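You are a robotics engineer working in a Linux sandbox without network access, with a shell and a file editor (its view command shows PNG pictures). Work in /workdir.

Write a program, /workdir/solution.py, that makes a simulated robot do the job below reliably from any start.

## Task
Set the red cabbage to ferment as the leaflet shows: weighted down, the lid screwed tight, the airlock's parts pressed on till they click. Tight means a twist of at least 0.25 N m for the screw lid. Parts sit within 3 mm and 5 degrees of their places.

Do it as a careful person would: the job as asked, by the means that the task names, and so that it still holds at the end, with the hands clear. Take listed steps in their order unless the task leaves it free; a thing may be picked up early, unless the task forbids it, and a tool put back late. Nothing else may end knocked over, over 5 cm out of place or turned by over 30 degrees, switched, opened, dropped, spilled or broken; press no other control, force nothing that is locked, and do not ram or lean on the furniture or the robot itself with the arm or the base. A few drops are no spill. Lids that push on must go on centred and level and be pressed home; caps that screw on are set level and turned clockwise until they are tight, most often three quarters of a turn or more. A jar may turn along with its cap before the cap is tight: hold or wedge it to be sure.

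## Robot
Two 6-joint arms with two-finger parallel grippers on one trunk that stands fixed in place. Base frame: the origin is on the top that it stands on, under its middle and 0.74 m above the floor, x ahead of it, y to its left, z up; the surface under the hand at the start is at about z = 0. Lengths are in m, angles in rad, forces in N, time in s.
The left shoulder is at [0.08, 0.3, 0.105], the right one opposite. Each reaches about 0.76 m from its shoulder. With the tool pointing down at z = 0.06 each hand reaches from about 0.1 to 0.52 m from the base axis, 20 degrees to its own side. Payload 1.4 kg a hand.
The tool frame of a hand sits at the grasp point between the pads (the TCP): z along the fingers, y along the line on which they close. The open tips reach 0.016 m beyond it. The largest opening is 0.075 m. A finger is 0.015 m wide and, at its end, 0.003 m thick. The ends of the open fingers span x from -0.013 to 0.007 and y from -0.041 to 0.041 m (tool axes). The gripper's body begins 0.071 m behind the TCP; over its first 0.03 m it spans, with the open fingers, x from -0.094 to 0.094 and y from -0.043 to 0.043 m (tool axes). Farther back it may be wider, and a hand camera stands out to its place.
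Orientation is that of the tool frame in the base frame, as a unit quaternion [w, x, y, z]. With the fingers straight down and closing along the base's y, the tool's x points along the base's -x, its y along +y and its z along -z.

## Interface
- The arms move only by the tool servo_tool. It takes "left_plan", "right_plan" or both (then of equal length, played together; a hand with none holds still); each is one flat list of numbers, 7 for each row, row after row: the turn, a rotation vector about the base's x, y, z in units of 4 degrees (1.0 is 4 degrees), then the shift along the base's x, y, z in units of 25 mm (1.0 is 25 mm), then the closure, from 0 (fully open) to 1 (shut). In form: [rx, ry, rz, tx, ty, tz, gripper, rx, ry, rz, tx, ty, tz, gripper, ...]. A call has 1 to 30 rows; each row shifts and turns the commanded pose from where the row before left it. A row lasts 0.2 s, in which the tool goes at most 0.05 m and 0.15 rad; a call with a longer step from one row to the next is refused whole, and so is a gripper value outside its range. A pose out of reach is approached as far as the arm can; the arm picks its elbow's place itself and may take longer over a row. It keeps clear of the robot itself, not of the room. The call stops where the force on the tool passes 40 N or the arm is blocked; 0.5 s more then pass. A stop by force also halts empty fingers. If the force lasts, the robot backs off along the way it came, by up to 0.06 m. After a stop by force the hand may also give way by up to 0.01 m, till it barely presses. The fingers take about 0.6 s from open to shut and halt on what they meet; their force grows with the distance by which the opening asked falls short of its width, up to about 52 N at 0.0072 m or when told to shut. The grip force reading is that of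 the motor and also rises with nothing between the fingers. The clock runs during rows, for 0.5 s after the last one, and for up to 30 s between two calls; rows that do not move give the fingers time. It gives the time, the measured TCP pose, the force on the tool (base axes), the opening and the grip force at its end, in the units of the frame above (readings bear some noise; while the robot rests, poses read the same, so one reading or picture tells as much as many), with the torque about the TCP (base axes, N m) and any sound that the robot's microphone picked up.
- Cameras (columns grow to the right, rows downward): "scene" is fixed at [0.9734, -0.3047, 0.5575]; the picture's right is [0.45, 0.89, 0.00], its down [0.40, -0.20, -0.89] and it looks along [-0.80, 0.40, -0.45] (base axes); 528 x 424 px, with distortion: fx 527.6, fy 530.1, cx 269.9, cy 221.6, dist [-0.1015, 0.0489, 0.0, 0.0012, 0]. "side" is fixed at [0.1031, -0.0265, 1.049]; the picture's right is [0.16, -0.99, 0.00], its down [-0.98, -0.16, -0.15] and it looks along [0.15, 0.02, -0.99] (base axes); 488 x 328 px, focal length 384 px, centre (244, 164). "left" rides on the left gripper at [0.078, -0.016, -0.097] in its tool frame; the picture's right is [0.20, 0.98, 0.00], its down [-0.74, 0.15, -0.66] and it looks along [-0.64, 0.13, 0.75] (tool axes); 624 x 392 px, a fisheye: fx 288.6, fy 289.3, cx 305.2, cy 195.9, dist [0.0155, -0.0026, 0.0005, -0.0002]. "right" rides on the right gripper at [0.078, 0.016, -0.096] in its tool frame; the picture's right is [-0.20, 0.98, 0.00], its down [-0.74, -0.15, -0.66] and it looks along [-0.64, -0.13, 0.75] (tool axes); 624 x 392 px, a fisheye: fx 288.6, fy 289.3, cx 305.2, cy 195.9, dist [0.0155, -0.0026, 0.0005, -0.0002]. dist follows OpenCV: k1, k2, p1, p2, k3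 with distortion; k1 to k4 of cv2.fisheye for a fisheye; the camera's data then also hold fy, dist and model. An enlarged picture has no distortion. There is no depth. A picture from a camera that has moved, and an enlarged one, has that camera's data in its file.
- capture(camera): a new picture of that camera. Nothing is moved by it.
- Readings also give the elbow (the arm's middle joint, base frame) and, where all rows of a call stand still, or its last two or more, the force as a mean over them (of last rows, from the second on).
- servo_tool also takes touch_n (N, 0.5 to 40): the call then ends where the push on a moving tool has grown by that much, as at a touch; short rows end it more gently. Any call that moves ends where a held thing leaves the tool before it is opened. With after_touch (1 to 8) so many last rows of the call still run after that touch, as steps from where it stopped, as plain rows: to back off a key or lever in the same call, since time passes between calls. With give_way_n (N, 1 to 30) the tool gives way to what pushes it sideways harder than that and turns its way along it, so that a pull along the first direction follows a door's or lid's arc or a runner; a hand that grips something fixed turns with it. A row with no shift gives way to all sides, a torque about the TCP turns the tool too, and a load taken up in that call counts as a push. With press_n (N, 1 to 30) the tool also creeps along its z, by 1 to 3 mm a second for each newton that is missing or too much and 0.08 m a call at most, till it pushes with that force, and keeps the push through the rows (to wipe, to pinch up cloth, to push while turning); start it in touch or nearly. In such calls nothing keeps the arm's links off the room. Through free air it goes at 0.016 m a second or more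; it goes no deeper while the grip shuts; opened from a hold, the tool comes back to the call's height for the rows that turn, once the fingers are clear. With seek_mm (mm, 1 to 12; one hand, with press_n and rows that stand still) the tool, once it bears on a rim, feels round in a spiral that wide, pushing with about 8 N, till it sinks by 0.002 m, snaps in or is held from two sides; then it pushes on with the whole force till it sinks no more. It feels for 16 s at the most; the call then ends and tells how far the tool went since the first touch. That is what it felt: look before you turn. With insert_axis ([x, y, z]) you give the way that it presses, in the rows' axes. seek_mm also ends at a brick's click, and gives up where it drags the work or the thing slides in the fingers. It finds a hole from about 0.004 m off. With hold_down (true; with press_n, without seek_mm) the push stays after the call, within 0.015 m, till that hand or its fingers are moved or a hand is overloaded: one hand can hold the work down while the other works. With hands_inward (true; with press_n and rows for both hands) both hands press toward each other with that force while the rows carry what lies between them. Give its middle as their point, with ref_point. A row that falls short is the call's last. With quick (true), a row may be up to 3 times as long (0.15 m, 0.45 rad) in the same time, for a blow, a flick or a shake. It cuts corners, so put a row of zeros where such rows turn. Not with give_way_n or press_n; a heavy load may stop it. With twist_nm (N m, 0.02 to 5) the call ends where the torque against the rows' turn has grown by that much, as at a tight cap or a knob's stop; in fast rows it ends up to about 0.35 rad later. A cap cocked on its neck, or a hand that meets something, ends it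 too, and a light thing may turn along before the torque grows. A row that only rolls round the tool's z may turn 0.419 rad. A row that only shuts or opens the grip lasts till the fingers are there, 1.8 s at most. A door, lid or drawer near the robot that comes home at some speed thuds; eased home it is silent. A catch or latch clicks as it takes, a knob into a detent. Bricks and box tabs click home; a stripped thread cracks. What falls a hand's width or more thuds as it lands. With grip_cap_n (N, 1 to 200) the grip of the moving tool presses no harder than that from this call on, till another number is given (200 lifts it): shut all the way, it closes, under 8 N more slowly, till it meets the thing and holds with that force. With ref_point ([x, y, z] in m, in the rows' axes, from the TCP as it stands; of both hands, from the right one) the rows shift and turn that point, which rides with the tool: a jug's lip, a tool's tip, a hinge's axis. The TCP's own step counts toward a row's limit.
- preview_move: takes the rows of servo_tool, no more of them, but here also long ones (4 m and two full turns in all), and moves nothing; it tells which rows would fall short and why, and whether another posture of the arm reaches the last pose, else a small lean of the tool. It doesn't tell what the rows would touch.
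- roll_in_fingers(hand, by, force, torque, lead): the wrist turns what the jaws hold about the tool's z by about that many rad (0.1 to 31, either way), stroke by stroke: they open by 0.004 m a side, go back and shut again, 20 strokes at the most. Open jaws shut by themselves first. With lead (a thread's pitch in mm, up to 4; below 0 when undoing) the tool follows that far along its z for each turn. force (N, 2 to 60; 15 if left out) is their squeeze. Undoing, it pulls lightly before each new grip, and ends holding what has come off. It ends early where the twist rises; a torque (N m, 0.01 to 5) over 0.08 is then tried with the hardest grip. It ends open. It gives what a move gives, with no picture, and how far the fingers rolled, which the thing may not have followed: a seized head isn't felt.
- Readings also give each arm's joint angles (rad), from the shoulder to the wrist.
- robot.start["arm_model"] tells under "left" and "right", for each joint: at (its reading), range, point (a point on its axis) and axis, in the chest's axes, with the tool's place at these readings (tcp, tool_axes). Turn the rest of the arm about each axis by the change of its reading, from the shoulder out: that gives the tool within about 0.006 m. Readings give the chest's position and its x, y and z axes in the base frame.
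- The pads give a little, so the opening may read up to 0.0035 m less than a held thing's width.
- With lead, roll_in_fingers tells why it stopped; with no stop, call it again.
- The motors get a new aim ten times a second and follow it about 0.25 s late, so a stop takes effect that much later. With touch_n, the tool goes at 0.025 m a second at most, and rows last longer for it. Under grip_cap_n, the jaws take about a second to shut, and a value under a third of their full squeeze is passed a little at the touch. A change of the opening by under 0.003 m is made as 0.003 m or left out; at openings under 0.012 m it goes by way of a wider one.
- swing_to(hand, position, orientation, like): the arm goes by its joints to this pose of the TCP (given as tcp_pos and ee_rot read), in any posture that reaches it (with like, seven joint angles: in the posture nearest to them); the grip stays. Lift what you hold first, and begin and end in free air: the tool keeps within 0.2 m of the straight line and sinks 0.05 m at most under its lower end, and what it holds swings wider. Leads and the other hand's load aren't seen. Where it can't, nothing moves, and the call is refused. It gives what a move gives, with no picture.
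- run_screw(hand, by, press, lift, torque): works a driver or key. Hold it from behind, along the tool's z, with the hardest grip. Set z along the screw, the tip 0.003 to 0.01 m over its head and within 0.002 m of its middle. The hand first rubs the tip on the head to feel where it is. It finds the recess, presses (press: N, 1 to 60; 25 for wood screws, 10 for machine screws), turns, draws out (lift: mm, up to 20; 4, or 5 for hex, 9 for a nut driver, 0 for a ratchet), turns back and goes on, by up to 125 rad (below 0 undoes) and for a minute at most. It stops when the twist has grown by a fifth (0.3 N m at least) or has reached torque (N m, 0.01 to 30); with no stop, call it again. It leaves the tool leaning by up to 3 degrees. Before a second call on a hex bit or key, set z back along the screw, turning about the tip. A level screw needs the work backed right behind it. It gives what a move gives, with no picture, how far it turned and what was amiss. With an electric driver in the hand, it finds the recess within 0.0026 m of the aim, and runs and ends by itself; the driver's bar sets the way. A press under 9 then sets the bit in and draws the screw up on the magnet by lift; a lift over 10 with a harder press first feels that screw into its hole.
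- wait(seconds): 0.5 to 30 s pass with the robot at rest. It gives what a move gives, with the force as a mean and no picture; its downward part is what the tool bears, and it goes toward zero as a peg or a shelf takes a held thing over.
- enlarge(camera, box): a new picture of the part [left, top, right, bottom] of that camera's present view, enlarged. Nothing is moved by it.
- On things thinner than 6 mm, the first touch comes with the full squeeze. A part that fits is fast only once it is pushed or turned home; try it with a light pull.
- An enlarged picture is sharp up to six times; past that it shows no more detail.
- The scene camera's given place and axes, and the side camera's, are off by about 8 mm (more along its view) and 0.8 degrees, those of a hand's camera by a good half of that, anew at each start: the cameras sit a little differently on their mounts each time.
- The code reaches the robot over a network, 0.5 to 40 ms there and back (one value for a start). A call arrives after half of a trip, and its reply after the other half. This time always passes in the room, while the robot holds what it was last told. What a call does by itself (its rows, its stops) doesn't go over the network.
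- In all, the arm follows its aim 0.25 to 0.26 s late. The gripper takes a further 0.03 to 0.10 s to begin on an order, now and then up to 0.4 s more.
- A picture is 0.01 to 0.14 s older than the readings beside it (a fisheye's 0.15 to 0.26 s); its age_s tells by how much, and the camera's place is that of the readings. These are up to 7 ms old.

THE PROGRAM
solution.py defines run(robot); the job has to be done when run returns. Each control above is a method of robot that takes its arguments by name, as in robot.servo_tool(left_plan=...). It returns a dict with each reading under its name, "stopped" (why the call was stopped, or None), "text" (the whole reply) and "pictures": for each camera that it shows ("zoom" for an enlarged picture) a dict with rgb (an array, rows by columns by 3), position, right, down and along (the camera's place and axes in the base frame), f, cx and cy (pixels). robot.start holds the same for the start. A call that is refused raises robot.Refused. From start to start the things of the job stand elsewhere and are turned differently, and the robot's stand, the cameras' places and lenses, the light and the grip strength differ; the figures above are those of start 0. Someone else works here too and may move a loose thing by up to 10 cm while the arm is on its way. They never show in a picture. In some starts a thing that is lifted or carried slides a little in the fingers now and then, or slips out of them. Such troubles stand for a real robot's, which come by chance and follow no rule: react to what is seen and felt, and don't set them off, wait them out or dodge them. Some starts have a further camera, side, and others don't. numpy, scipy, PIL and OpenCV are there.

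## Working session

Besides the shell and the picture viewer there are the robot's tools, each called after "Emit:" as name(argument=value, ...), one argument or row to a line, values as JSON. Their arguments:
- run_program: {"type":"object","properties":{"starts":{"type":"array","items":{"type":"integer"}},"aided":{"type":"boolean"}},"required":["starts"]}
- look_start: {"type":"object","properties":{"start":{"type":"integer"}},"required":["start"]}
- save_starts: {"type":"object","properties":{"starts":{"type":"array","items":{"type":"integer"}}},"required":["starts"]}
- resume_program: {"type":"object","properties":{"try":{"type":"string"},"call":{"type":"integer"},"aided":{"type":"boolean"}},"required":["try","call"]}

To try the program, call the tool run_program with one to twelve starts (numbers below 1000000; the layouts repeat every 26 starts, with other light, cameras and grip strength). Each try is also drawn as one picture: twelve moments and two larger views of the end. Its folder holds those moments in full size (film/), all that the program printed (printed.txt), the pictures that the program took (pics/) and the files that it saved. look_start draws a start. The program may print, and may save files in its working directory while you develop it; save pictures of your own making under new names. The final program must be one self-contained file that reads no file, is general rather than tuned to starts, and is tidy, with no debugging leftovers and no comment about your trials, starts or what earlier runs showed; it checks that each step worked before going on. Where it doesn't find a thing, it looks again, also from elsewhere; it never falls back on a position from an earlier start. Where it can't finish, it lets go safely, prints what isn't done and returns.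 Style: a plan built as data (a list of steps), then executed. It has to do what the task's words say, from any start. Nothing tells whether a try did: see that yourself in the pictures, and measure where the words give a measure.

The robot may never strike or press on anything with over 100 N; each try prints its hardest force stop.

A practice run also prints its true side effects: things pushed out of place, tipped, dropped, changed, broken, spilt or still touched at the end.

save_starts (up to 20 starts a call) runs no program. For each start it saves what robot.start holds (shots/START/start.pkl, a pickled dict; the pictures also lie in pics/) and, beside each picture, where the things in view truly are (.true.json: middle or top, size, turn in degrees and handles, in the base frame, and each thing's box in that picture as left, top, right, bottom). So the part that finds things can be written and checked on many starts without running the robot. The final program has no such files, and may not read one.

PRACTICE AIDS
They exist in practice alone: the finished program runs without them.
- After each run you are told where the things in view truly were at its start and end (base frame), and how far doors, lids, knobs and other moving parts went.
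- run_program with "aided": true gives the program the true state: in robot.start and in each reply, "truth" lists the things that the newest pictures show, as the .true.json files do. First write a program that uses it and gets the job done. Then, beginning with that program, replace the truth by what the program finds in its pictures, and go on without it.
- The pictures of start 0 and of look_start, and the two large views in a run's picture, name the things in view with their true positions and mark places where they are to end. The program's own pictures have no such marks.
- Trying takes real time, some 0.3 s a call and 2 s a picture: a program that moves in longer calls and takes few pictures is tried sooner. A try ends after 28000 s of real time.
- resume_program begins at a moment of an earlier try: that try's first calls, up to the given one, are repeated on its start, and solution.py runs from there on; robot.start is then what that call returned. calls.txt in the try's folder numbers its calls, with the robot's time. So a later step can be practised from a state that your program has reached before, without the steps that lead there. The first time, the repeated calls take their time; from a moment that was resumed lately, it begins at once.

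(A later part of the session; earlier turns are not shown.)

```bash
cd /workdir && cat src/d_world.py
```

```text
# ---------------------------------------------------------------- where things truly are

class Part:
    def __init__(self, name):
        self.name = name
        self.kind = KINDS[name.split()[0]]
        self.shape = Revolved(self.kind)
        self.pose = None      # in the holder's tool frame while held; None until found
        self.holder = None
        self.grasp = None
        self.taken_from = None
        self.tried = []       # the tool's axes in earlier attempts to take it
        self.fitted = name == "jar"   # it belongs to the assembly

    def opening(self, gap=9):
        return min((self.kind.grip_width + 2 * gap) * MM, FULL_OPENING)


class World:
    """A Kalman filter over the arms' errors, the cameras' mounts and the parts' poses."""
    PLAY = spread(1.2 * MM, 1.2 * MM, 0.3 * DEG, 0.3 * DEG)   # what no model of an arm tells
    SLIDE = np.diag([1.5 * MM, 0.5 * MM, 1.5 * MM, 1.5 * DEG, 3 * DEG, 1.5 * DEG]) ** 2
    PUSH = spread(2.5 * MM, 0.2 * MM)
    DROP = spread(MM, 2 * MM, 1.5 * DEG)
    LEAST_SUPPORT = 0.33
    CLEAR_SUPPORT = 0.42
    SIGHT = 0.48   # farther off, the parts are too small to be told apart

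    def __init__(self, arms):
        self.arms = arms
        self.parts = {name: Part(name) for name in ["jar"] + [step.part for step in PLAN]}
        blocks = {name: np.zeros(6) for name in self.parts}
        for arm in arms:
            blocks[arm.name, "errors"] = np.ones(arm.error_modes(arm.joints).shape[1])
            blocks[arm.name, "mount"] = np.diag(spread(4.5 * MM, 5 * MM, 0.4 * DEG, 0.4 * DEG))
            blocks[arm.name, "play"] = np.diag(self.PLAY)
        ends = np.cumsum([len(block) for block in blocks.values()])
        self.at = {key: slice(end - len(blocks[key]), end) for key, end in zip(blocks, ends)}
        self.covariance = np.diag(np.concatenate(list(blocks.values())))
        self.state = np.zeros(ends[-1])
        self.last_joints = {arm.name: arm.joints for arm in arms}
        self.sockets = {}        # places of the block, known from the parts that stood in it
        self.middle = None       # where the jar first stood
        self.stack = {}          # the assembly's poses on the jar while the jar is missing

    def partner(self, arm):
        return next(other for other in self.arms if other is not arm)

    def error(self, arm, joints):
        modelled = arm.error_modes(joints) @ self.state[self.at[arm.name, "errors"]]
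        return modelled + self.memory(arm, joints) * self.state[self.at[arm.name, "play"]]

    def memory(self, arm, joints):
        """How much of the play that was last seen still holds in another posture."""
        return np.exp(-np.linalg.norm(joints - self.last_joints[arm.name]) / 0.8)

    def tool(self, arm):
        return arm.reading.moved(self.error(arm, arm.joints))

    def camera(self, arm):
        return self.tool(arm) @ arm.mount.moved(self.state[self.at[arm.name, "mount"]], np.zeros(3))

    def reading_for(self, arm, tool):
        """What the motors have to read for the tool to be truly there."""
        reading = tool
        for _ in range(2):
            reading = tool.moved(-self.error(arm, arm.solve(reading)[0]))
        return reading

    def pose(self, part):
        return self.tool(part.holder) @ part.pose if part.holder else part.pose

    def load(self, arm):
        return next((part for part in self.known() if part.holder is arm), None)

    def known(self):
        return [part for part in self.parts.values() if part.pose is not None]

    def missing(self):
        return [part for part in self.parts.values() if part.pose is None and part not in self.stack]

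    def assembly(self):
        return [part for part in self.known() if part.fitted]

    def put(self, part, pose, covariance, holder=None, base=None):
        """Starts a part's estimate anew; on a base it shares that base's uncertainty."""
        part.pose, part.holder = pose, holder
        part.fitted = base is not None or part.name == "jar"
        own, P = self.at[part.name], self.covariance
        P[own] = P[self.at[base.name]] if base else 0
        P[:, own] = P[:, self.at[base.name]] if base else 0
        P[own, own] += covariance

    def forget(self, part):
        """A part is no longer where it was. The assembly goes missing as a whole."""
        jar = self.parts["jar"]
        lost = self.assembly() if part.fitted else [part]
        self.stack.update({p: p.pose + -jar.pose.p for p in lost if p.fitted and p is not jar})
        for each in lost:
            each.pose = each.holder = None

    def welcome(self, part):
        """Takes in a part that was just found, with all that its place tells."""
        if part.kind.rest:
            self.sockets[part] = part.pose.p
        if part.name == "jar":
            while self.stack:
                rider, pose = self.stack.popitem()
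                self.put(rider, pose + part.pose.p, spread(0.5 * MM, 0.5 * MM), base=part)
            self.middle = self.middle or part.pose

    def loosen(self, parts, covariance):
        """The parts may have moved together."""
        for a in parts:
            for b in parts:
                self.covariance[self.at[a.name], self.at[b.name]] += covariance

    def unsettle(self, part, scale=1.0):
        """The part may have slid in the fingers, or been pushed where it stands."""
        if part.holder:
            lever = transfer(part.pose.p - PADS)
            self.loosen([part], scale ** 2 * lever @ self.SLIDE @ lever.T)
        else:
            self.loosen(self.assembly() if part.fitted else [part], scale ** 2 * self.PUSH)

    def strain(self, arm):
        """The arm bears on something, and bends in a way that its motors do not read."""
        play = self.at[arm.name, "play"]
        self.covariance[play, play] += 3 * self.PLAY

    def photograph(self, arm, points):
        for each in self.arms:
            kept, play = 0.9 * self.memory(each, each.joints), self.at[each.name, "play"]
            self.state[play] *= kept
            self.covariance[play] *= kept
            self.covariance[:, play] *= kept
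            self.covariance[play, play] += (1 - kept ** 2) * self.PLAY
            self.last_joints[each.name] = each.joints
        return arm.photograph(self.camera(arm).inner(points))

    def tool_rows(self, arm, pivot):
        rows = np.zeros((6, len(self.state)))
        lever = transfer(pivot - arm.reading.p)
        rows[:, self.at[arm.name, "errors"]] = lever @ arm.error_modes(arm.joints)
        rows[:, self.at[arm.name, "play"]] = lever
        return rows

    def screens(self, arm, but):
        """All that may hide a part from the arm's camera, in that camera's frame."""
        things = [(part.shape, self.pose(part)) for part in self.known() if part is not but]
        things += [(Fingers(each.opening), self.tool(each)) for each in self.arms]
        back = self.camera(arm).inverse()
        return [(shape, back @ pose) for shape, pose in things if back.outer(pose.p)[2] > 0]

    def compare(self, arm, view, part):
        """Fits a part in a view. Gives the match and what ties it to the filter's state."""
        pose, camera, tool = self.pose(part), self.camera(arm), self.tool(arm)
        rows = -self.tool_rows(arm, pose.p)
        rows[:, self.at[arm.name, "mount"]] = -transfer(pose.p - tool.p, tool.R)
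        rows[:, self.at[part.name]] = np.eye(6)
        if part.holder:
            rows += self.tool_rows(part.holder, pose.p)
            rows[:, self.at[part.name]] = transfer(np.zeros(3), self.tool(part.holder).R)
        rows = transfer(np.zeros(3), camera.R.T) @ rows
        seen = camera.inverse() @ pose
        bias = spread(0.2 * MM, 0.2 * MM, *[0.2 * MM / part.shape.size + 0.1 * DEG] * 2)
        bias[:3, :3] += np.outer(seen.p, seen.p) * (0.15 * MM / part.shape.radius) ** 2
        from_middle = transfer(-seen.axis * part.shape.height / 2)
        doubt = rows @ self.covariance @ rows.T + from_middle @ bias @ from_middle.T
        return view.match(part.shape, seen, doubt, self.screens(arm, part)), rows, doubt

    def absorb(self, match, rows, doubt):
        link = self.covariance @ rows.T
        self.state += link @ np.linalg.solve(doubt, match.twist)
        gain = match.information @ np.linalg.inv(np.eye(6) + doubt @ match.information)
        self.covariance -= link @ ((gain + gain.T) / 2) @ link.T
        for part in self.parts.values():
            if part.pose is not None:
                part.pose = part.pose.moved(self.state[self.at[part.name]])
            self.state[self.at[part.name]] = 0

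    def observe(self, arm, view, part, least=LEAST_SUPPORT):
        match, rows, doubt = self.compare(arm, view, part)
        surprise = match.twist @ np.linalg.solve(doubt, match.twist)
        if match.support < least * part.kind.plain or surprise > 20:
            return False
        self.absorb(match, rows, doubt)
        return True

    def in_plain_view(self, arm, view, part):
        seen = self.camera(arm).inverse() @ self.pose(part)
        points = surround(seen, part.shape.radius, 0.5 * part.shape.height, part.shape.height)
        visible = view.shows(points) & (np.linalg.norm(points, axis=1) < self.SIGHT)
        for screen, place in self.screens(arm, part):
            visible &= ~screen.hides(place.inner(points), place.inverse().p)
        return visible.mean() > 0.55

    def observe_fingers(self, arm, view):
        """Learns how the camera sits on its mount from where it sees its own fingers."""
        seen = self.camera(arm).inverse() @ self.tool(arm)
        rows = np.zeros((6, len(self.state)))
        rows[:, self.at[arm.name, "mount"]] = -transfer(np.zeros(3), seen.R)
        doubt = rows @ self.covariance @ rows.T + spread(0.2 * MM, 0.3 * MM, 0.2 * DEG, 0.2 * DEG)
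        match = view.match(Fingers(arm.opening), seen, doubt)
        if match.support > 0.55:
            self.absorb(match, rows, doubt)
            return True
        return False

    def candidates(self, arm, view, part, posture):
        """Places in the view where the part may rest in this posture, the likeliest first."""
        tile, pitch = 40 * MM, 2.5 * MM
        back, shape = self.camera(arm).inverse(), part.shape
        fingers = [(Fingers(arm.opening), back @ self.tool(arm))]
        ticks = np.arange(-tile / 2, tile / 2, pitch)
        shifts = np.array([(x, y, 0) for x in ticks for y in ticks])
        inside = interior(shape)
        found = []
        for x in np.arange(0.06, 0.62, tile):
            for y in np.arange(-0.44, 0.45, tile):
                pose = posture + [x, y, 0]
                seen = back @ pose
                middle = seen.outer(shape.height / 2 * UP)
                if not view.shows(middle) or np.linalg.norm(middle) > self.SIGHT:
                    continue
                moves = (shifts @ back.R.T)[:, None]
                fit = self.is_free(part, pose.outer(shape.height / 2 * UP) + shifts)
                if part.kind.hue:
                    fit &= view.has_hue(seen.outer(inside) + moves, part.kind.hue).mean(axis=1) > 0.4
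                if not fit.any():
                    continue
                points, normals = view.outline(shape, seen, fingers)
                if len(points) >= view.FEWEST_POINTS:
                    scores = view.rough_support(view.project(points + moves[fit]), normals, 2)
                    found.append((scores.max(), pose + shifts[fit][scores.argmax()]))
        return sorted(found, key=lambda item: -item[0])

    def is_free(self, part, places):
        free = np.ones(len(places), bool)
        for other in self.known():
            if other is not part and not other.holder:
                gap = np.linalg.norm((places - other.pose.p)[:, :2], axis=1)
                free &= gap > 0.8 * max(other.shape.radius, part.shape.radius)
        return free

    def discover(self, arm, view, part):
        """Looks for a part all over a view."""
        posture = Pose((BOARD_TOP + part.kind.rest * MM) * UP)
        doubt_at_rest = spread(3 * MM, 0.4 * MM)
        trials = []
        for _, pose in self.candidates(arm, view, part, posture)[:3]:
            self.put(part, pose, doubt_at_rest)
            if self.in_plain_view(arm, view, part):
                trials.append((self.compare(arm, view, part)[0].support, pose))
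        support, pose = max(trials, key=lambda trial: trial[0], default=(0, None))
        part.pose = None
        return pose if support > 0.4 * part.kind.plain else None


def interior(shape):
    """Points that lie well inside a shape's solid."""
    ring = (shape.solid[:, 0].min() + shape.solid[:, 0].max()) / 2
    return np.array([(ring * np.cos(a), ring * np.sin(a), share * shape.solid[:, 1].max())
                     for a in np.arange(8) * np.pi / 4 for share in (0.7, 0.9)])


def surround(pose, radius, low, high):
    """Points around a stretch of a pose's z axis."""
    return pose.outer([(radius * np.cos(a), radius * np.sin(a), z)
                       for a in np.arange(12) * np.pi / 6 for z in (low, high)])
```

```bash
cd /workdir && cat src/b_vision.py
```

```text
# ---------------------------------------------------------------- shapes and pictures

class Revolved:
    """A solid of revolution about its z axis."""

    def __init__(self, kind):
        self.solid = np.array(kind.solid) * MM
        self.lines = [self.solid] + [np.array(line) * MM for line in kind.clear]
        corners = np.unique(np.vstack(self.lines), axis=0)
        self.radius, self.height = corners.max(axis=0)
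        self.size = max(self.radius, self.height / 2)
        wide, high = (corners > np.array([self.radius, self.height]) - 3.5 * MM).T
        self.shoulders = {(self.radius, corners[wide, 1].max()), (corners[high, 0].max(), self.height)}

    def edges(self, eye, spacing):
        """Points and tangents on its rims and on its outline as seen from eye."""
        rows = []
        bearing, away = np.arctan2(eye[1], eye[0]), np.hypot(eye[0], eye[1]) + 1e-9
        for line in self.lines:
            for r, z in np.unique(line[line[:, 0] > 0], axis=0):
                a = np.linspace(0, 2 * np.pi, int(np.clip(6.3 * r / spacing, 10, 400)), False)
                cos, sin = np.cos(a), np.sin(a)
                rows.append(np.c_[r * cos, r * sin, z + 0 * a, -sin, cos, 0 * a])
            for (r0, z0), (r1, z1) in zip(line, line[1:]):
                count = int(abs(z1 - z0) * away / np.linalg.norm(eye) / spacing)
                graze = (r0 + (r1 - r0) * (eye[2] - z0) / (z1 - z0)) / away if count else 1
                if abs(graze) < 1:
                    for a in bearing + np.arccos(graze) * np.array([-1, 1]):
                        out = np.array([np.cos(a), np.sin(a), 0])
                        rows.append(segment(r0 * out + z0 * UP, r1 * out + z1 * UP, count))
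        return np.hsplit(np.vstack(rows), 2)

    def hides(self, points, eye):
        x, y, z = points.T
        dx, dy, dz = unit(eye - points).T
        hidden = np.zeros(len(points), bool)
        for (r0, z0), (r1, z1) in zip(self.solid, self.solid[1:]):
            if z0 == z1:
                t = (z0 - z) / (dz + 1e-12)
                r = np.hypot(x + t * dx, y + t * dy)
                hidden |= (t > 0.6 * MM) & ((r - r0) * (r - r1) < 0)
                continue
            slope = (r1 - r0) / (z1 - z0)
            r, dr = r0 + slope * (z - z0), slope * dz
            a, b = dx * dx + dy * dy - dr * dr + 1e-12, x * dx + y * dy - r * dr
            square = b * b - a * (x * x + y * y - r * r)
            for t in (np.outer([-1, 1], np.sqrt(np.abs(square))) - b) / a:
                height = z + t * dz
                hidden |= (square > 0) & (t > 0.6 * MM) & ((height - z0) * (height - z1) < 0)
        return hidden


class Fingers:
    """The two fingers at some opening, in the tool's frame."""
    OUTLINE = MM * np.array([(6.8, 22.8, -59.5), (8.6, 20.9, -51), (8.2, 6.3, -15.2),
                             (7.8, 1.7, 12.1), (6.5, -0.5, 13), (-5, -0.9, 11.3),
                             (-43.8, 0.9, -33.5)])
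    SECTIONS = [[(x, y, z) for x in (back, 9.5) for y in (-1, thick)]
                for back, thick, z in ((-5, 3, 14), (-30, 7.5, -15), (-70, 27, -60))]
    HULLS = [ConvexHull(MM * np.array(a + b)).equations for a, b in zip(SECTIONS, SECTIONS[1:])]
    height = 0.0

    def __init__(self, opening):
        self.half = np.array([0, opening / 2, 0])

    def edges(self, eye, spacing):
        rows = []
        for side in (-1, 1):
            corners = (self.OUTLINE + self.half) * [1, side, 1]
            for a, b in zip(corners, corners[1:]):
                rows.append(segment(a, b, int(1.5 * np.linalg.norm(b - a) / spacing) + 2))
        return np.hsplit(np.vstack(rows), 2)

    def hides(self, points, eye):
        hidden = np.zeros(len(points), bool)
        for mirror in ([1, 1, 1], [1, -1, 1]):
            for planes in self.HULLS:
                outside = (points * mirror - self.half) @ planes[:, :3].T + planes[:, 3]
                rate = ((eye - points) * mirror) @ planes[:, :3].T + 1e-12
                enter = np.where(rate < 0, -outside / rate, 0).max(axis=1, initial=0)
                leave = np.where(rate > 0, -outside / rate, 1).min(axis=1, initial=1)
                hidden |= enter < leave
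        return hidden


def segment(a, b, count):
    share = (np.arange(count)[:, None] + 0.5) / count
    return np.c_[a + share * (b - a), np.tile(unit(b - a), (count, 1))]


@dataclass
class Match:
    """How a shape has to move to lie on a picture's edges."""
    twist: np.ndarray
    information: np.ndarray
    support: float = 0.0


class View:
    """An enlarged picture from a hand's camera. Poses are given in the camera's frame."""
    DIRECTIONS = 12
    FEWEST_POINTS = 25
    LENIENCE = 1.6   # the search goes this much farther than the doubt suggests

    def __init__(self, picture):
        self.f = picture["f"]
        self.centre = np.array([picture["cx"], picture["cy"]]) - 0.5
        self.image = cv2.GaussianBlur(np.asarray(picture["rgb"], np.float32), (0, 0), 0.8)
        self.size = np.array(self.image.shape[1::-1])
        self.maps = {}

    def project(self, points):
        return self.centre + self.f * points[..., :2] / np.maximum(points[..., 2:], MM)

    def shows(self, points):
        pixels = self.project(points)
        return ((pixels > 4) & (pixels < self.size - 5)).all(axis=-1)

    def motion(self, points, pivot):
        """Pixels that each point moves per unit of twist about pivot."""
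        shift = np.zeros((len(points), 2, 3))
        shift[:, 0, 0] = shift[:, 1, 1] = 1
        shift[:, :, 2] = -points[:, :2] / points[:, 2:]
        shift *= self.f / points[:, 2, None, None]
        return np.concatenate([shift, np.cross((points - pivot)[:, None], shift)], axis=2)

    def outline(self, shape, pose, screens=(), spacing=5):
        """Visible edge points of a shape, with their normals in the picture."""
        distance = np.linalg.norm(pose.outer(shape.height * UP))
        points, tangents = shape.edges(pose.inverse().p, spacing * distance / self.f)
        points, tangents = pose.outer(points), tangents @ pose.R.T
        keep = np.flatnonzero(self.shows(points))
        for screen, place in [(shape, pose), *screens][isinstance(shape, Fingers):]:
            keep = keep[~screen.hides(place.inner(points[keep]), place.inverse().p)]
        points = points[keep]
        along = unit(self.project(points + 1e-4 * tangents[keep]) - self.project(points))
        return points, along[:, ::-1] * [-1, 1]

    @staticmethod
    def strength(gradient, brightness):
        return gradient ** 2 / (gradient ** 2 + (0.02 * (brightness + 40)) ** 2)

    def edges_across(self, pixels, normals, reach):
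        """Offsets and strengths of the edges met along each normal."""
        steps = np.arange(-reach - 2, reach + 3)
        lines = pixels[:, None] + steps[:, None] * normals[:, None]
        aside = normals[:, None, ::-1] * [1, -1]
        colour = np.mean([cv2.remap(self.image, np.float32(lines + k * aside), None,
                                    cv2.INTER_LINEAR, borderMode=cv2.BORDER_REPLICATE)
                          for k in (-2, 0, 2)], axis=0)
        slope = np.linalg.norm(colour[:, 2:] - colour[:, :-2], axis=2) / 2
        before, here, after = slope[:, :-2], slope[:, 1:-1], slope[:, 2:]
        peak = (here > before) & (here >= after)
        fine = peak * 0.5 * (before - after) / np.minimum(before - 2 * here + after, -1e-6)
        return steps[2:-2] + fine, peak * self.strength(here, colour[:, 2:-2].mean(axis=2))

    def edge_maps(self, slack):
        """Edge strength for each direction, widened by slack pixels."""
        if not self.maps:
            gx, gy = (cv2.Sobel(self.image, -1, k, 1 - k) / 8 for k in (1, 0))
            cos, sin = (gx * gx - gy * gy).sum(axis=2), 2 * (gx * gy).sum(axis=2)
            slope, angle = np.sqrt(np.hypot(cos, sin)), np.arctan2(sin, cos) / 2
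            y, x = np.indices(slope.shape, dtype=np.float32)
            edge = self.strength(slope, self.image.mean(axis=2))
            for k in (-1, 1):
                edge *= slope >= cv2.remap(slope, x + k * np.cos(angle), y + k * np.sin(angle), 1)
            self.maps[0] = [np.float32(edge * np.clip(6 * np.cos(2 * (angle - a)) - 4.5, 0, 1))
                            for a in np.linspace(0, np.pi, self.DIRECTIONS, False, dtype="f")]
        if slack not in self.maps:
            box = np.ones((2 * slack + 1,) * 2, np.uint8)
            wide = np.array([cv2.blur(cv2.dilate(m, box), (2 * slack - 1,) * 2)
                             for m in self.maps[0]])
            self.maps[slack] = wide - 0.5 * np.roll(wide, self.DIRECTIONS // 2, axis=0)
        return self.maps[slack]

    def rough_support(self, pixels, normals, slack):
        """Edge strength near each of several placings of one outline."""
        angle = np.arctan2(normals[:, 1], normals[:, 0])
        direction = np.round(angle * self.DIRECTIONS / np.pi).astype(int) % self.DIRECTIONS
        x, y = (np.clip(pixels[..., k] + 0.5, 0, self.size[k] - 1).astype(int) for k in (0, 1))
        return self.edge_maps(slack)[direction, y, x].mean(axis=-1)

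    def match(self, shape, pose, covariance, screens=()):
        """The likeliest twist about the shape's origin, given the twist's covariance."""
        points, normals = self.outline(shape, pose, screens)
        if len(points) < self.FEWEST_POINTS:
            return Match(np.zeros(6), np.zeros((6, 6)))
        some = slice(None, None, len(points) // 200 + 1)
        root, prior = np.linalg.cholesky(covariance), np.linalg.inv(covariance)
        lenient = prior / self.LENIENCE ** 2
        seeds = self.seeds(points[some], normals[some], pose.p, self.LENIENCE * root)
        best = max((self.refine(shape, pose, lenient, screens, seed) for seed in seeds),
                   key=lambda m: m.support - 0.004 * m.twist @ lenient @ m.twist)
        twist = np.linalg.solve(best.information + prior, (best.information + lenient) @ best.twist)
        return Match(twist, best.information, best.support)

    def seeds(self, points, normals, pivot, root, slack=4):
        """A few distinct twists that roughly fit, from a random search that narrows down."""
        pixels = np.float32(self.project(points))
        motion = self.motion(points, pivot) @ root
        across = np.einsum("ni,nij->nj", normals, motion)
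        power, modes = np.linalg.eigh(across.T @ across / len(points))
        scale = np.sqrt(np.maximum(power, 1e-9))
        motion = np.float32(motion @ modes).reshape(-1, 6)

        def score(z):
            placings = pixels + (np.float32(z) @ motion.T).reshape(*z.shape[:-1], -1, 2)
            return self.rough_support(placings, normals, slack) - 0.003 * (z * z).sum(axis=-1)

        random = np.random.default_rng(0)
        z = random.normal(size=(int(np.clip(8 * power[-1], 300, 9000)), 6))
        z *= np.where(scale > 0.4 * scale[-1], 1.3, 0.8)
        scores = score(z)
        for keep, stride in ((80, 1.2), (50, 0.8), (40, 0.5), (30, 0.3)):
            jitter = random.normal(size=(keep, 30, 6)) * np.minimum(stride * slack / scale, 0.7)
            jitter[:, 0] = 0
            brood = z[np.argsort(-scores)[:keep], None] + jitter
            scores = score(brood)
            z, scores = brood[np.arange(keep), scores.argmax(axis=1)], scores.max(axis=1)
        chosen = [np.zeros(6)]
        for candidate in z[np.argsort(-scores)]:
            if all(np.linalg.norm((candidate - c) * scale) > 0.6 * slack for c in chosen):
                chosen.append(candidate)
        return [root @ modes @ c for c in chosen[:5]]

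    def refine(self, shape, pose, prior, screens, twist):
        for width in (3, 2, 1.2, 0.8):
            moved = pose.moved(twist)
            points, normals = self.outline(shape, moved, screens)
            if len(points) < self.FEWEST_POINTS:
                return Match(twist, np.zeros((6, 6)))
            offsets, strengths = self.edges_across(self.project(points), normals, int(3 * width + 2))
            rows = np.einsum("ni,nij->nj", normals, self.motion(points, moved.p))
            change = np.zeros(6)
            for _ in range(8):
                miss = offsets - (rows @ change)[:, None]
                pull = strengths * np.exp(-0.5 * (miss / width) ** 2)
                total = pull.sum(axis=1)
                aim = (pull * offsets).sum(axis=1) / (total + 1e-9)
                weight = 0.3 * total / (total + 0.25) / width ** 2
                information = rows.T @ (rows * weight[:, None])
                change = np.linalg.solve(information + prior,
                                         rows.T @ (weight * aim) - prior @ twist)
            twist = twist + change
        return Match(twist, information, self.support(shape, pose.moved(twist), screens))

    def support(self, shape, pose, screens):
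        """The share of the outline that has an edge under it, beyond what chance would give."""
        points, normals = self.outline(shape, pose, screens)
        if len(points) < self.FEWEST_POINTS:
            return 0.0
        pixels = self.project(points)
        outward = np.sign(((pixels - pixels.mean(axis=0)) * normals).sum(axis=1, keepdims=True))
        offsets, strengths = self.edges_across(pixels, normals * outward, 20)

        def share(aside):
            return (strengths * np.exp(-0.5 * ((offsets - aside) / 1.2) ** 2)).max(axis=1).mean()

        chance = np.median([share(aside) for aside in range(6, 20, 2)])
        return (share(0) - chance) / (1 - chance)

    def has_hue(self, points, hue):
        x, y = np.moveaxis(np.clip(self.project(points), 0, self.size - 1).astype(int), -1, 0)
        hsv = cv2.cvtColor(self.image[y, x].reshape(-1, 1, 3) / 255, cv2.COLOR_RGB2HSV)[:, 0]
        fits = ((hsv[:, 0] - hue[0]) % 360 < hue[1] - hue[0]) & (hsv[:, 1] > 0.2)
        return fits.reshape(x.shape)
```

```bash
cd /workdir && cat dev/tail.py; cat dev/common.py; cat dev/ed.py; cat sm.sh lg.sh tl.sh; cat dev/s7.py; ls dev runs
```

```text
# ================================================================ development only
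import pickle, time, traceback, os, base64
np.set_printoptions(precision=1, suppress=True, linewidth=220)
TRUE = {'jar': 'red cabbage jar', 'plate': 'press plate', 'weight': 'stoneware weight', 'gasket': 'silicone gasket', 'lid': 'screw lid', 'ring': 'month ring', 'bung': 'rubber bung', 'cup': 'airlock cup', 'float': 'airlock float', 'cap': 'airlock cap'}
T0 = time.time()
class Spy:
    def __init__(s, robot):
        s.r, s.start, s.Refused, s.n, s.truth, s.calls, s.job, s.states = robot, robot.start, robot.Refused, 0, None, [], None, {}
    def __getattr__(s, name):
        def call(**k):
            s.n += 1
            r = getattr(s.r, name)(**k)
            if r.get('truth'): s.truth = r['truth']
            s.calls.append((s.n, name, k, {a: b for a, b in r.items() if a != 'pictures'}))
            if name == 'enlarge':
                s.pic = r['pictures']['zoom']
            elif name == 'servo_tool':
                h = 'left' if 'left_plan' in k else 'right'; rows = np.reshape(k[h + '_plan'], (-1, 7))
                extra = [l for l in r['text'].split('\n') if l and not l.startswith(('left_', 'right_', 'chest', 'clock', 'left joints', 'right joints'))]
                print(f"  #{s.n} t{r['clock']:.0f}/{time.time() - T0:.0f} {h[0]} n{len(rows)} d{rows[:, 3:6].sum(0) * 25} r{rows[:, :3].sum(0) * 4} -> {np.array(r[h + '_tcp_pos']) * 1e3} w{r[h + '_width'] * 1e3:.1f}/{r[h + '_finger_force']:.0f} F{np.array(r[h + '_wrist_force'])} T{r[h + '_torque']}", {a: b for a, b in k.items() if 'plan' not in a} or '', r['stopped'] or '', extra or '')
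            else:
                print(f'  #{s.n}', name, r['text'][:90] if name == 'preview_move' else k, r['stopped'])
            return r
        return call
def snapshot(job):
    w = job.world; nm = lambda x: x.name if x else None
    return pickle.dumps(dict(state=w.state, cov=w.covariance.astype('f8'), last=w.last_joints, sockets={p.name: v for p, v in w.sockets.items()}, sur=w.middle and w.middle.p, worker=job.worker.name, homes={n: (p.taken_from.p, p.taken_from.R) for n, p in w.parts.items() if p.taken_from},
        parts={n: (p.pose and (p.pose.p, p.pose.R), nm(p.holder), p.fitted) for n, p in w.parts.items()},
        grasps={n: (p.grasp.arm.name, p.grasp.taking.p, p.grasp.taking.R, p.grasp.putting.p, p.grasp.putting.R) for n, p in w.parts.items() if p.grasp},
        arms={a.name: dict(closure=a.closure) for a in w.arms}))
def restore(job, blob):
    d = pickle.loads(blob); w = job.world; A = {a.name: a for a in w.arms}
    w.state, w.covariance, w.last_joints = d['state'], d['cov'], d['last']; job.worker = A[d.get('worker', 'left')]
    w.middle = None if d['sur'] is None or not len(d['sur']) else Pose(d['sur']) if len(d['sur']) == 3 else Pose([d['sur'][3][0], d['sur'][0][1], .012])
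    for n, h in d.get('homes', {}).items(): w.parts[n].taken_from = Pose(*h)
    w.sockets = {w.parts[n]: v for n, v in d['sockets'].items()}
    for n, (pose, h, f) in d['parts'].items():
        p = w.parts[n]; p.pose, p.holder, p.fitted = pose and Pose(*pose), A.get(h), f
    for n, g in d.get('grasps', {}).items(): w.parts[n].grasp = Grasp(A[g[0]], Pose(g[1], g[2]), Pose(*g[3:]) if len(g) > 4 else Pose(R=g[3]))
    for n, a in d['arms'].items(): A[n].closure = a['closure']
def instrument(job, spy):
    w = job.world; spy.job = job; cur = {}
    def flush():
        if cur.get('im') is not None: cv2.imwrite('ov_%03d.jpg' % cur['n'], cur['im'][::-1, ::-1], [1, 88])
    op = w.photograph
    def photograph(arm, pts):
        flush(); v = op(arm, pts); v.n = spy.n; v.ov = np.ascontiguousarray(spy.pic['rgb'][..., ::-1]); cur.update(n=spy.n, im=v.ov)
        pickle.dump((snapshot(job), arm.name, {a.name: (a.reading.p, a.reading.R, a.joints, a.opening) for a in w.arms}, spy.pic, spy.truth), open('pic_%03d.pkl' % spy.n, 'wb'))
        return v
    w.photograph = photograph
    oc, oo = w.compare, w.observe
    def compare(arm, view, part):
        r = oc(arm, view, part); cur['m'] = r
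        if r[0].support > 0 and cur.get('draw'):
            seen = (w.camera(arm).inverse() @ w.pose(part)).moved(r[0].twist)
            for u in view.project(view.outline(part.shape, seen, w.screens(arm, part), 9)[0]): cv2.circle(view.ov, tuple(int(x * 8) for x in u), 7, (0, 255, 0) if r[0].support > .33 else (0, 0, 255), -1, cv2.LINE_AA, 3)
        return r
    def observe(arm, view, part, *a, **k):
        cur['draw'] = 1; ok = oo(arm, view, part, *a, **k); cur['draw'] = 0; m, _, doubt = cur['m']; P = w.pose(part); c = P.outer(part.shape.height / 2 * UP); msg = ''
        T = [t for t in spy.truth or [] if t['name'] == TRUE[part.name.split()[0]]]
        if T:
            t = min(T, key=lambda t: np.linalg.norm(c - t['centre'])); msg = f"err{(c - t['centre']) * 1e3} truetilt {t['tilt']} yaw {t.get('yaw')}"
        print(f"    @{view.n} {arm.name[0]} {part.name} {'ok' if ok else 'MISS'} s{m.support:.2f} x{m.twist @ np.linalg.solve(doubt, m.twist):.0f} tw{m.twist[:3] * 1e3}{m.twist[3:] / DEG} at{P.p * 1e3} lean{P.axis[:2] / DEG} {msg}")
        return ok
    w.compare, w.observe = compare, observe
    of = w.observe_fingers
    def fingers(arm, view):
        ok = of(arm, view); print(f'    @{view.n} fingers', ok, w.state[w.at[arm.name, 'mount']][:3] * 1e3); return ok
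    w.observe_fingers = fingers
    def wrap(owner, name):
        f = getattr(owner, name)
        def g(*a, **k):
            open('state_%03d.pkl' % spy.n, 'wb').write(snapshot(job))
            print(f'== {name} after #{spy.n}', getattr(a[0], 'name', getattr(a[0], 'part', '')) if a else '', 'cpu %.0f' % time.process_time())
            try: r = f(*a, **k)
            except Setback as e:
                print('!! SETBACK in', name, e); raise
            if name == 'is_seated': print('   SEAT', a[0].name, r, np.array(job.placing(*a[:2])) / [1, 1, DEG] - [a[2].seat, 0, 0])
            if isinstance(r, Grasp): print('   grasp', r.arm.name, 'tilt %.0f' % (angle_between(r.taking.axis, -UP) / DEG), 'spin %.0f' % (np.arctan2(r.taking.axis[1], r.taking.axis[0]) / DEG))
            return r
        setattr(owner, name, g)
    for n in WRAP:
        for o in (job, job.hands):
            if hasattr(o, n): wrap(o, n)
    return flush
WRAP = ['carry_out', 'choose_grasp', 'take', 'offer', 'insert', 'lay', 'press', 'screw', 'is_seated', 'recover', 'retire', 'put_back', 'turn_over']
RESUME = None
def experiment(job, spy): 
    if hasattr(job, 'work'): return job.work(PLAN)
    for step in PLAN:
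        if not job.world.parts[step.part].fitted: job.carry_out(step)
def run(robot):
    global RESUME
    spy = Spy(robot)
    if isinstance(RESUME, list):
        RESUME = min(RESUME, key=lambda c: abs(next(r['clock'] for n, _, _, r in pickle.load(open(f'/workdir/runs/{c[0]}/calls.pkl', 'rb'))[::-1] if n <= c[1] and 'clock' in r) - robot.wait(seconds=0.5)['clock']))
    if RESUME:
        first = pickle.load(open(f'/workdir/runs/{RESUME[0]}/first.pkl', 'rb')); spy.start = first
    pickle.dump(spy.start, open('first.pkl', 'wb'))
    job = Job(spy)
    if RESUME:
        restore(job, open(f'/workdir/runs/{RESUME[0]}/state_%03d.pkl' % RESUME[1], 'rb').read()); spy.n = RESUME[1]
        r = spy.wait(seconds=0.5)
        for a in job.world.arms: a.note(r)
    flush = instrument(job, spy)
    try: experiment(job, spy)
    except Exception: print(traceback.format_exc()[-900:])
    finally:
        flush(); pickle.dump(spy.calls, open('calls.pkl', 'wb')); print('-' * 2500)
import sys,pickle,time,glob,os; sys.path[:0]=['/workdir','/workdir/dev']
exec(''.join(open(f).read() for f in sorted(glob.glob('/workdir/src/*.py'))+['/workdir/dev/tail.py']))
class Rb:
    Refused=KeyError
def load(run):
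    rb=Rb(); rb.start=pickle.load(open(f'/workdir/runs/{run}/first.pkl','rb')); return rb,Job(rb)
def at_pic(run,n,rb,J):
    snap,hand,arms,pic,truth=pickle.load(open(f'/workdir/runs/{run}/pic_%03d.pkl'%n,'rb')); restore(J,snap)
    for a in J.world.arms:
        p,R,a.joints,a.opening=arms[a.name]; a.reading=Pose(p,R)
    return [a for a in J.world.arms if a.name==hand][0],View(pic),pic,truth
def plot(series,w=380,h=380,lim=None):
    im=np.full((h,w,3),255,np.uint8); cv2.line(im,(w//2,0),(w//2,h),(200,)*3); cv2.line(im,(0,h//2),(w,h//2),(200,)*3); cv2.line(im,(0,h),(w,0),(200,)*3)
    for (x,y),c in series:
        for a,b in zip(x,y): cv2.circle(im,(int(w/2+a/lim*w/2),int(h/2-b/lim*h/2)),2,c,-1)
    return im
def at_state(run,n):
    rb,J=load(run); restore(J,open(f'/workdir/runs/{run}/state_%03d.pkl'%n,'rb').read())
    rep=[r for k,name,_,r in pickle.load(open(f'/workdir/runs/{run}/calls.pkl','rb')) if k<=n and name=='servo_tool']
    for a in J.world.arms:
        if rep: a.note(rep[-1])
    return J
def explain(J,arm,postures,opening,ends=None):
    cols=J.pilot.columns(); G=J.pilot.gaps(arm,postures,opening); n=len(cols)+1
    for i in np.argsort(G.min(0))[:5]:
        nm='self' if i==0 else f"{['fingers','hand','forearm','load'][(i-1)//n]} vs "+('partner' if (i-1)%n==n-1 else str(cols[(i-1)%n]*1e3))
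        print('   ',nm,(G[:,i]*1e3).round().astype(int)[[0,G[:,i].argmin(),-1]],'at',G[:,i].argmin(),'/',len(G))
def routes(J,arm,tool,opening):
    goal=J.world.reading_for(arm,tool); ends=[arm.within_limits(arm.solve(p)[0]) for p in (arm.reading,goal)]
    print('from',arm.reading.p*1e3,'to',goal.p*1e3,'rooms',[round(arm.solve(p)[1],2) for p in (arm.reading,goal)])
    for h in (0,.12,.3):
        rise,fall=(arm.ascent(j,min(max(arm.reading.p[2],goal.p[2])+h,.38)) for j in ends)
        route=rise[:-1]+list(np.linspace(rise[-1],fall[-1],20))+fall[-2::-1]; print(' h',h,len(rise),len(fall)); explain(J,arm,route,opening)
def sub(f, a, b):
    f = '/workdir/src/' + f if '/' not in f else f
    s = open(f).read(); assert s.count(a) == 1, (f, a, s.count(a)); open(f, 'w').write(s.replace(a, b))
#!/bin/bash
# summary of setbacks per run prefix
for d in /workdir/runs/$1*; do echo -n "--- $(basename $d) $(grep -E '^  #[0-9]+ t' $d/printed.txt | tail -1 | cut -c1-17) "; awk '{ if (match($0,/[#@][0-9]+/)) n=substr($0,RSTART+1,RLENGTH-1)+0; if ($0 ~ /^== carry_out/) printf "%s@%d ", substr($5,1,4), n; if ($0 ~ /SETBACK in carry_out/) {sub(/!! SETBACK in carry_out /,""); print "\n   !!" n, $0}; if ($0 ~ /heard: (thud|crack)/) printf "[THUD%d] ", n; if ($0 ~ /Error|Not done|Refused|^Done|could not withdraw/) print $0 }' $d/printed.txt | cut -c1-220; done
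#!/bin/bash
# lg.sh run from to [grep]
awk -v a=$2 -v b=$3 '{ if (match($0,/[#@][0-9]+/)) n=substr($0,RSTART+1,RLENGTH-1)+0; if (n>=a && n<=b) print }' /workdir/runs/$1/printed.txt | grep -E "${4:-.}" | sed 's/  */ /g; s/\[ /[/g; s/ \]/]/g; s/truetilt/tt/; s/ t[0-9]*\/[0-9]*//; s/ T\[[^]]*\]//; s/\[.stops so far[^]]*\]//; s/ yaw.*//' | cut -c1-${W:-260}
#!/bin/bash
grep -E '^  #|^   T|Error|SETB' /workdir/runs/$1/printed.txt | sed -E "s/ t[0-9]+\/[0-9]+//; s/T\[[^]]*\]//; s/ r\[[^]]*\]//; s/  */ /g; s/, 'stops so far[^']*'//; s/\['stops so far[^']*'\]//" | awk '/^ T/{printf "%s", $0; next}{printf "\n%s", $0}' | sed -E "s/[(')]//g; s/0\.([0-9]{3})/\1/g; s/,//g" | cut -c1-${W:-200}
from common import *
J=at_state('019_start2',379); P=J.world.parts; a=P['float'].holder
print(a.low,a.high)
for h in (0,12,22,30):
    t=J.world.reading_for(a,J.tool_for(P['float'],P['cup'],73+h)); q,room=a.solve(t); print(h,t.p*1e3,q.round(2).tolist(),room)
J=at_state('019_start8',303); P=J.world.parts; a=P['bung'].holder; print('== 8'); routes(J,a,J.tool_for(P['bung'],P['lid'],66),a.opening)
J=at_state('019_start22',7); a=J.world.arms[1]; print('== 22',[(p.name,p.pose.p*1e3) for p in J.world.known()]); routes(J,a,J.lookout.station(a,0),.075)
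dev:
bias.py
bundle.pkl
cal.py
cal_013_start0.pkl
cal_014_start18.pkl
cal_014_start3.pkl
cal_014_start7.pkl
common.py
ed.py
evid.py
fit.py
fits.pkl
fitted.pkl
fric.py
lib0.py
m1.py
s1.py
s2.py
s3.py
s4.py
s5.py
s6.py
s7.py
s8.py
stiff.py
t1.py
tail.py
truth.py
v1.py
v2.py
v3.py
v4.py
v5.py
v6.py
v7.py
v8.py
vis0.py
x.py
x_oracle.py
yaws.py

runs:
003_start1
003_start5
004_start8
005_start2
006_start0
006_start19
006_start5
007_start13
007_start5
008_start0
009_start0
010_start0
011_start0
012_start0
013_start0
013_start18
013_start3
013_start7
014_start0
014_start18
014_start3
014_start7
015_start3
016_start18
016_start3
016_start4
016_start6
016_start7
016_start9
017_start7
018_start3
019_start11
019_start12
019_start15
019_start17
019_start18
019_start2
019_start21
019_start22
019_start3
019_start8
020_start21
021_start15
022_start21
023_start21
024_start15
```

View /workdir/start0/pics/000_scene.png

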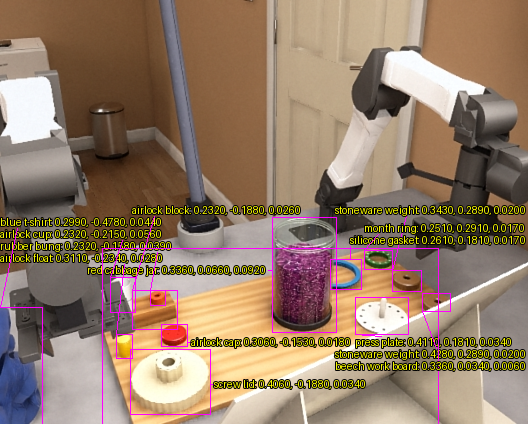

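```bash
cd /workdir && cat dev/x.py; ./sm.sh 019; cat dev/s2.py; cat tr.py; cat pv.py
```

```text
RESUME=[('019_start21',338),('019_start15',288)]
def experiment(job, spy):
    w=job.world; part=w.parts['bung']; base=w.parts['lid']; arm=job.worker; step=PLAN[6]
    def tell(tag):
        T={t['name'][-4:].strip():t for t in spy.truth}; P=w.pose(part)
        print('   T',tag,'z',round(T['bung']['centre'][2]*1e3),'rel',(T['bung']['yaw']-T['lid']['yaw'])%90,'t',T['bung']['tilt'],T['lid']['tilt'], base.pose.inner(P.p)*1e3, P.axis[:2]/DEG)
    put=part.grasp.putting
    for turn in (0,0,0,-14,-14,-14,20,20,20):
        part.grasp.putting=Pose(R=rot([0,0,turn*DEG]))@put
        job.pilot.settle(arm, job.tool_for(part, base, step.mouth+4), part.pose.p, 2*MM)
        job.glance(part, base)
        job.pilot.settle(arm, job.tool_for(part, base, step.mouth+2), part.pose.p, .8*MM); tell('OVER')
        job.lower(part, base, step.mouth-7); tell('pre')
        job.glance(part, base); tell('IN')
        job.pilot.rise(arm, 10*MM)
        job.glance(part, base)
--- 019_start11   #458 t656/1490  plat@0 weig@47 weig@72 gask@100 lid@125 
   !!154 the lid is caught on the jar
lid@154 ring@262 bung@291 
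   !!297 stopped in row 5 (right hand): the force on the tool passed its limit at 46 N (the readings are from after the stop); the commanded pose is now the measured one
bung@297 
   !!321 the bung is caught on the lid
bung@321 
   !!328 the bung is not seen on the lid
bung@328 
   !!360 the bung is nowhere to be seen
bung@360 
   !!391 the bung is nowhere to be seen
bung@391 
   !!422 the bung is nowhere to be seen
bung@422 
   !!456 the bung is nowhere to be seen
Not done: bung, cup, float, cap
--- 019_start12   #334 t388/1110  plat@0 weig@45 weig@71 gask@101 
   !!124 the gasket sits askew on the jar
gask@124 lid@138 ring@248 
   !!265 no free way for the hand
ring@265 
   !!274 stopped in row 5 (left hand): the force on the tool passed its limit at 44 N (the readings are from after the stop); the commanded pose is now the measured one
ring@274 
   !!280 no free way for the hand
ring@280 
   !!294 the fingers missed the ring
ring@294 
   !!319 no free way for the hand
ring@319 
   !!326 the left hand cannot reach
ring@326 
   !!332 the left hand cannot reach
The left hand could not withdraw: the left hand cannot reach
Not done: ring, bung, cup, float, cap
--- 019_start15   #376 t460/1432  plat@0 weig@48 weig@78 gask@103 lid@129 ring@238 bung@266 
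   !!295 stopped in row 4 (right hand): the force on the tool passed its limit at 42 N (the readings are from after the stop); the commanded pose is now the measured one
bung@295 
   !!299 the bung is not seen over the lid
bung@299 
   !!318 stopped in row 6 (right hand): the arm was blocked (hand on something outside); the commanded pose is now the measured one
bung@318 
   !!322 the bung is not seen over the lid
bung@322 
   !!341 stopped in row 6 (right hand): the arm was blocked (hand on something outside); the commanded pose is now the measured one
bung@341 
   !!345 the bung is not seen over the lid
bung@345 
   !!369 stopped in row 6 (right hand): the force on the tool passed its limit at 40 N (the readings are from after the stop); the commanded pose is now the measured one
Not done: bung, cup, float, cap
--- 019_start17   #428 t516/1397  plat@0 weig@49 weig@76 gask@106 
   !!132 the gasket sits askew on the jar
gask@132 
   !!146 the gasket sits askew on the jar
gask@146 lid@161 ring@275 bung@304 cup@334 floa@363 cap@394 Done.
--- 019_start18   #460 t593/1579  plat@0 
   !!62 the fingers missed the plate
plat@62 weig@100 weig@125 gask@150 lid@174 ring@290 bung@317 
   !!347 stopped in row 4 (right hand): the force on the tool passed its limit at 40 N (the readings are from after the stop); the commanded pose is now the measured one
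bung@347 cup@369 floa@398 cap@427 Done.
--- 019_start2   #416 t508/1461  plat@0 weig@58 weig@87 
   !!90 the weight 2 is not where it was
weig@90 gask@117 lid@141 ring@248 bung@273 
   !!306 the bung has not clicked
bung@306 
   !!324 stopped in row 4 (right hand): the force on the tool passed its limit at 41 N (the readings are from after the stop); the commanded pose is now the measured one
bung@324 
   !!326 the right hand cannot reach
bung@326 cup@345 floa@371 
   !!387 the float is not seen over the cup
floa@387 
   !!391 the float is not seen over the cup
floa@391 
   !!395 the float is not seen over the cup
floa@395 
   !!399 the float is not seen over the cup
floa@399 
   !!403 the float is not seen over the cup
floa@403 
   !!407 the float is not seen over the cup
floa@407 
   !!411 the float is not seen over the cup
Not done: float, cap
--- 019_start21   #420 t490/1370  plat@0 weig@51 
   !!61 stopped in row 4 (left hand): the held thing left the tool; the commanded pose is now the measured one
weig@61 weig@95 gask@122 
   !!147 the gasket sits askew on the jar
gask@147 lid@162 ring@279 bung@306 
   !!335 the bung has not clicked
bung@335 
   !!355 the bung has not clicked
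bung@355 
   !!373 stopped in row 4 (right hand): the force on the tool passed its limit at 40 N (the readings are from after the stop); the commanded pose is now the measured one
bung@373 
   !!375 the right hand cannot reach
bung@375 
   !!393 the bung has not clicked
bung@393 
   !!411 stopped in row 4 (right hand): the force on the tool passed its limit at 40 N (the readings are from after the stop); the commanded pose is now the measured one
bung@411 
   !!413 the right hand cannot reach
Not done: bung, cup, float, cap
--- 019_start22   #8 t12/39 l n3  plat@0 
   !!7 no free way for the hand
plat@7 
   !!7 no free way for the hand
plat@7 
   !!7 no free way for the hand
plat@7 
   !!7 no free way for the hand
plat@7 
   !!7 no free way for the hand
plat@7 
   !!7 no free way for the hand
plat@7 
   !!7 no free way for the hand
The right hand could not withdraw: no free way for the hand
Not done: plate, weight 1, weight 2, gasket, lid, ring, bung, cup, float, cap
--- 019_start3   #301 t338/902 r plat@0 weig@50 weig@75 gask@100 
   !!122 the gasket is caught on the jar
gask@122 lid@127 ring@239 
   !!261 no free way for the hand
ring@261 
   !!283 no free way for the hand
ring@283 
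   !!291 the left hand cannot reach
ring@291 
   !!293 the left hand cannot reach
ring@293 
   !!295 the left hand cannot reach
ring@295 
   !!297 the left hand cannot reach
ring@297 
   !!299 the left hand cannot reach
The left hand could not withdraw: the left hand cannot reach
Not done: ring, bung, cup, float, cap
--- 019_start8   #315 t378/971 l plat@0 weig@59 weig@82 gask@107 
   !!135 the gasket sits askew on the jar
gask@135 lid@149 ring@264 bung@292 
   !!303 no free way for the hand
bung@303 
   !!304 no free way for the hand
bung@304 
   !!305 no free way for the hand
bung@305 
   !!306 no free way for the hand
bung@306 
   !!307 no free way for the hand
bung@307 
   !!308 no free way for the hand
bung@308 
   !!309 no free way for the hand
Not done: bung, cup, float, cap
import sys,pickle,time,glob; sys.path[:0]=['/workdir','/workdir/dev']
exec(''.join(open(f).read() for f in sorted(glob.glob('/workdir/src/*.py'))))
np.set_printoptions(precision=2,suppress=True,linewidth=200)
import tr
from vis0 import NAMES
class Rb: Refused=KeyError; preview_move=lambda s,**k: dict(text='')
for s in map(int,sys.argv[1:]):
    rb=Rb(); rb.start=tr.start(s); J=Job(rb); W=J.world; k=1
    for t in tr.truth(s):
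        if t['name'] in NAMES:
            n=NAMES[t['name']]
            if n=='weight': n+=' %d'%k; k+=1
            p=W.parts[n]; W.put(p,Pose([*t['centre'][:2],t['foot_top_z'][0]]),spread(MM,MM)); W.welcome(p)
    if W.missing(): print(s,'missing',[p.name for p in W.missing()]); continue
    for a in W.arms:
        a.reading=Pose([0.26, 0.33 * a.side, 0.21], attitude(0, 22 * DEG)); a.joints=a.solve(a.reading)[0]
    out=[]; t0=time.time()
    for st in PLAN:
        p,b=W.parts[st.part],W.parts[st.base]
        try:
            g=next(filter(None,(J.hands.choose_grasp(a,p,b,st) for a in sorted(W.arms,key=lambda a:np.linalg.norm(a.foot-p.pose.p))))); g.hold=g.taking; tool=p.pose@g.hold; q=g.arm.solve(tool)[0]
            G=J.pilot.gaps(g.arm,[q],p.opening(),[p])[0]; G[1]=1
            out.append('%s:%s t%.0f h%.0f g%.0f o%.1f'%(p.name[:4],g.arm.name[0],angle_between(g.hold.axis,-UP)/DEG,(np.arctan2(g.hold.axis[1],g.hold.axis[0])-g.arm.heading(p.pose.p))/DEG,G.min()*1e3,J.pilot.obscurity(g.arm,tool+12*MM*UP,p)))
        except StopIteration as e: out.append(str(e))
        p.pose=Pose(b.pose.outer(st.seat*MM*UP)); p.fitted=True
    print(s,W.parts['jar'].pose.p[:2],' | '.join(out),'%.0fs'%(time.time()-t0))
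import json,glob,pickle,numpy as np
def truth(s):
    d={}
    for f in sorted(glob.glob(f'/workdir/shots/{s}/pics/*.true.json')):
        for t in json.load(open(f))['things']:
            d[(t['name'],tuple(t['centre']))]=t
    return list(d.values())
def start(s): return pickle.load(open(f'/workdir/shots/{s}/start.pkl','rb'))
import sys,pickle; from mont import mont
run,cols,w=sys.argv[1:4]
mont([pickle.load(open(f'/workdir/runs/{run}/pic_%03d.pkl'%int(n),'rb'))[3]['rgb'][::-1,::-1,::-1] if n[0]!='o' else f'/workdir/runs/{run}/ov_%03d.jpg'%int(n[1:]) for n in sys.argv[4:]],int(cols),int(w))
```

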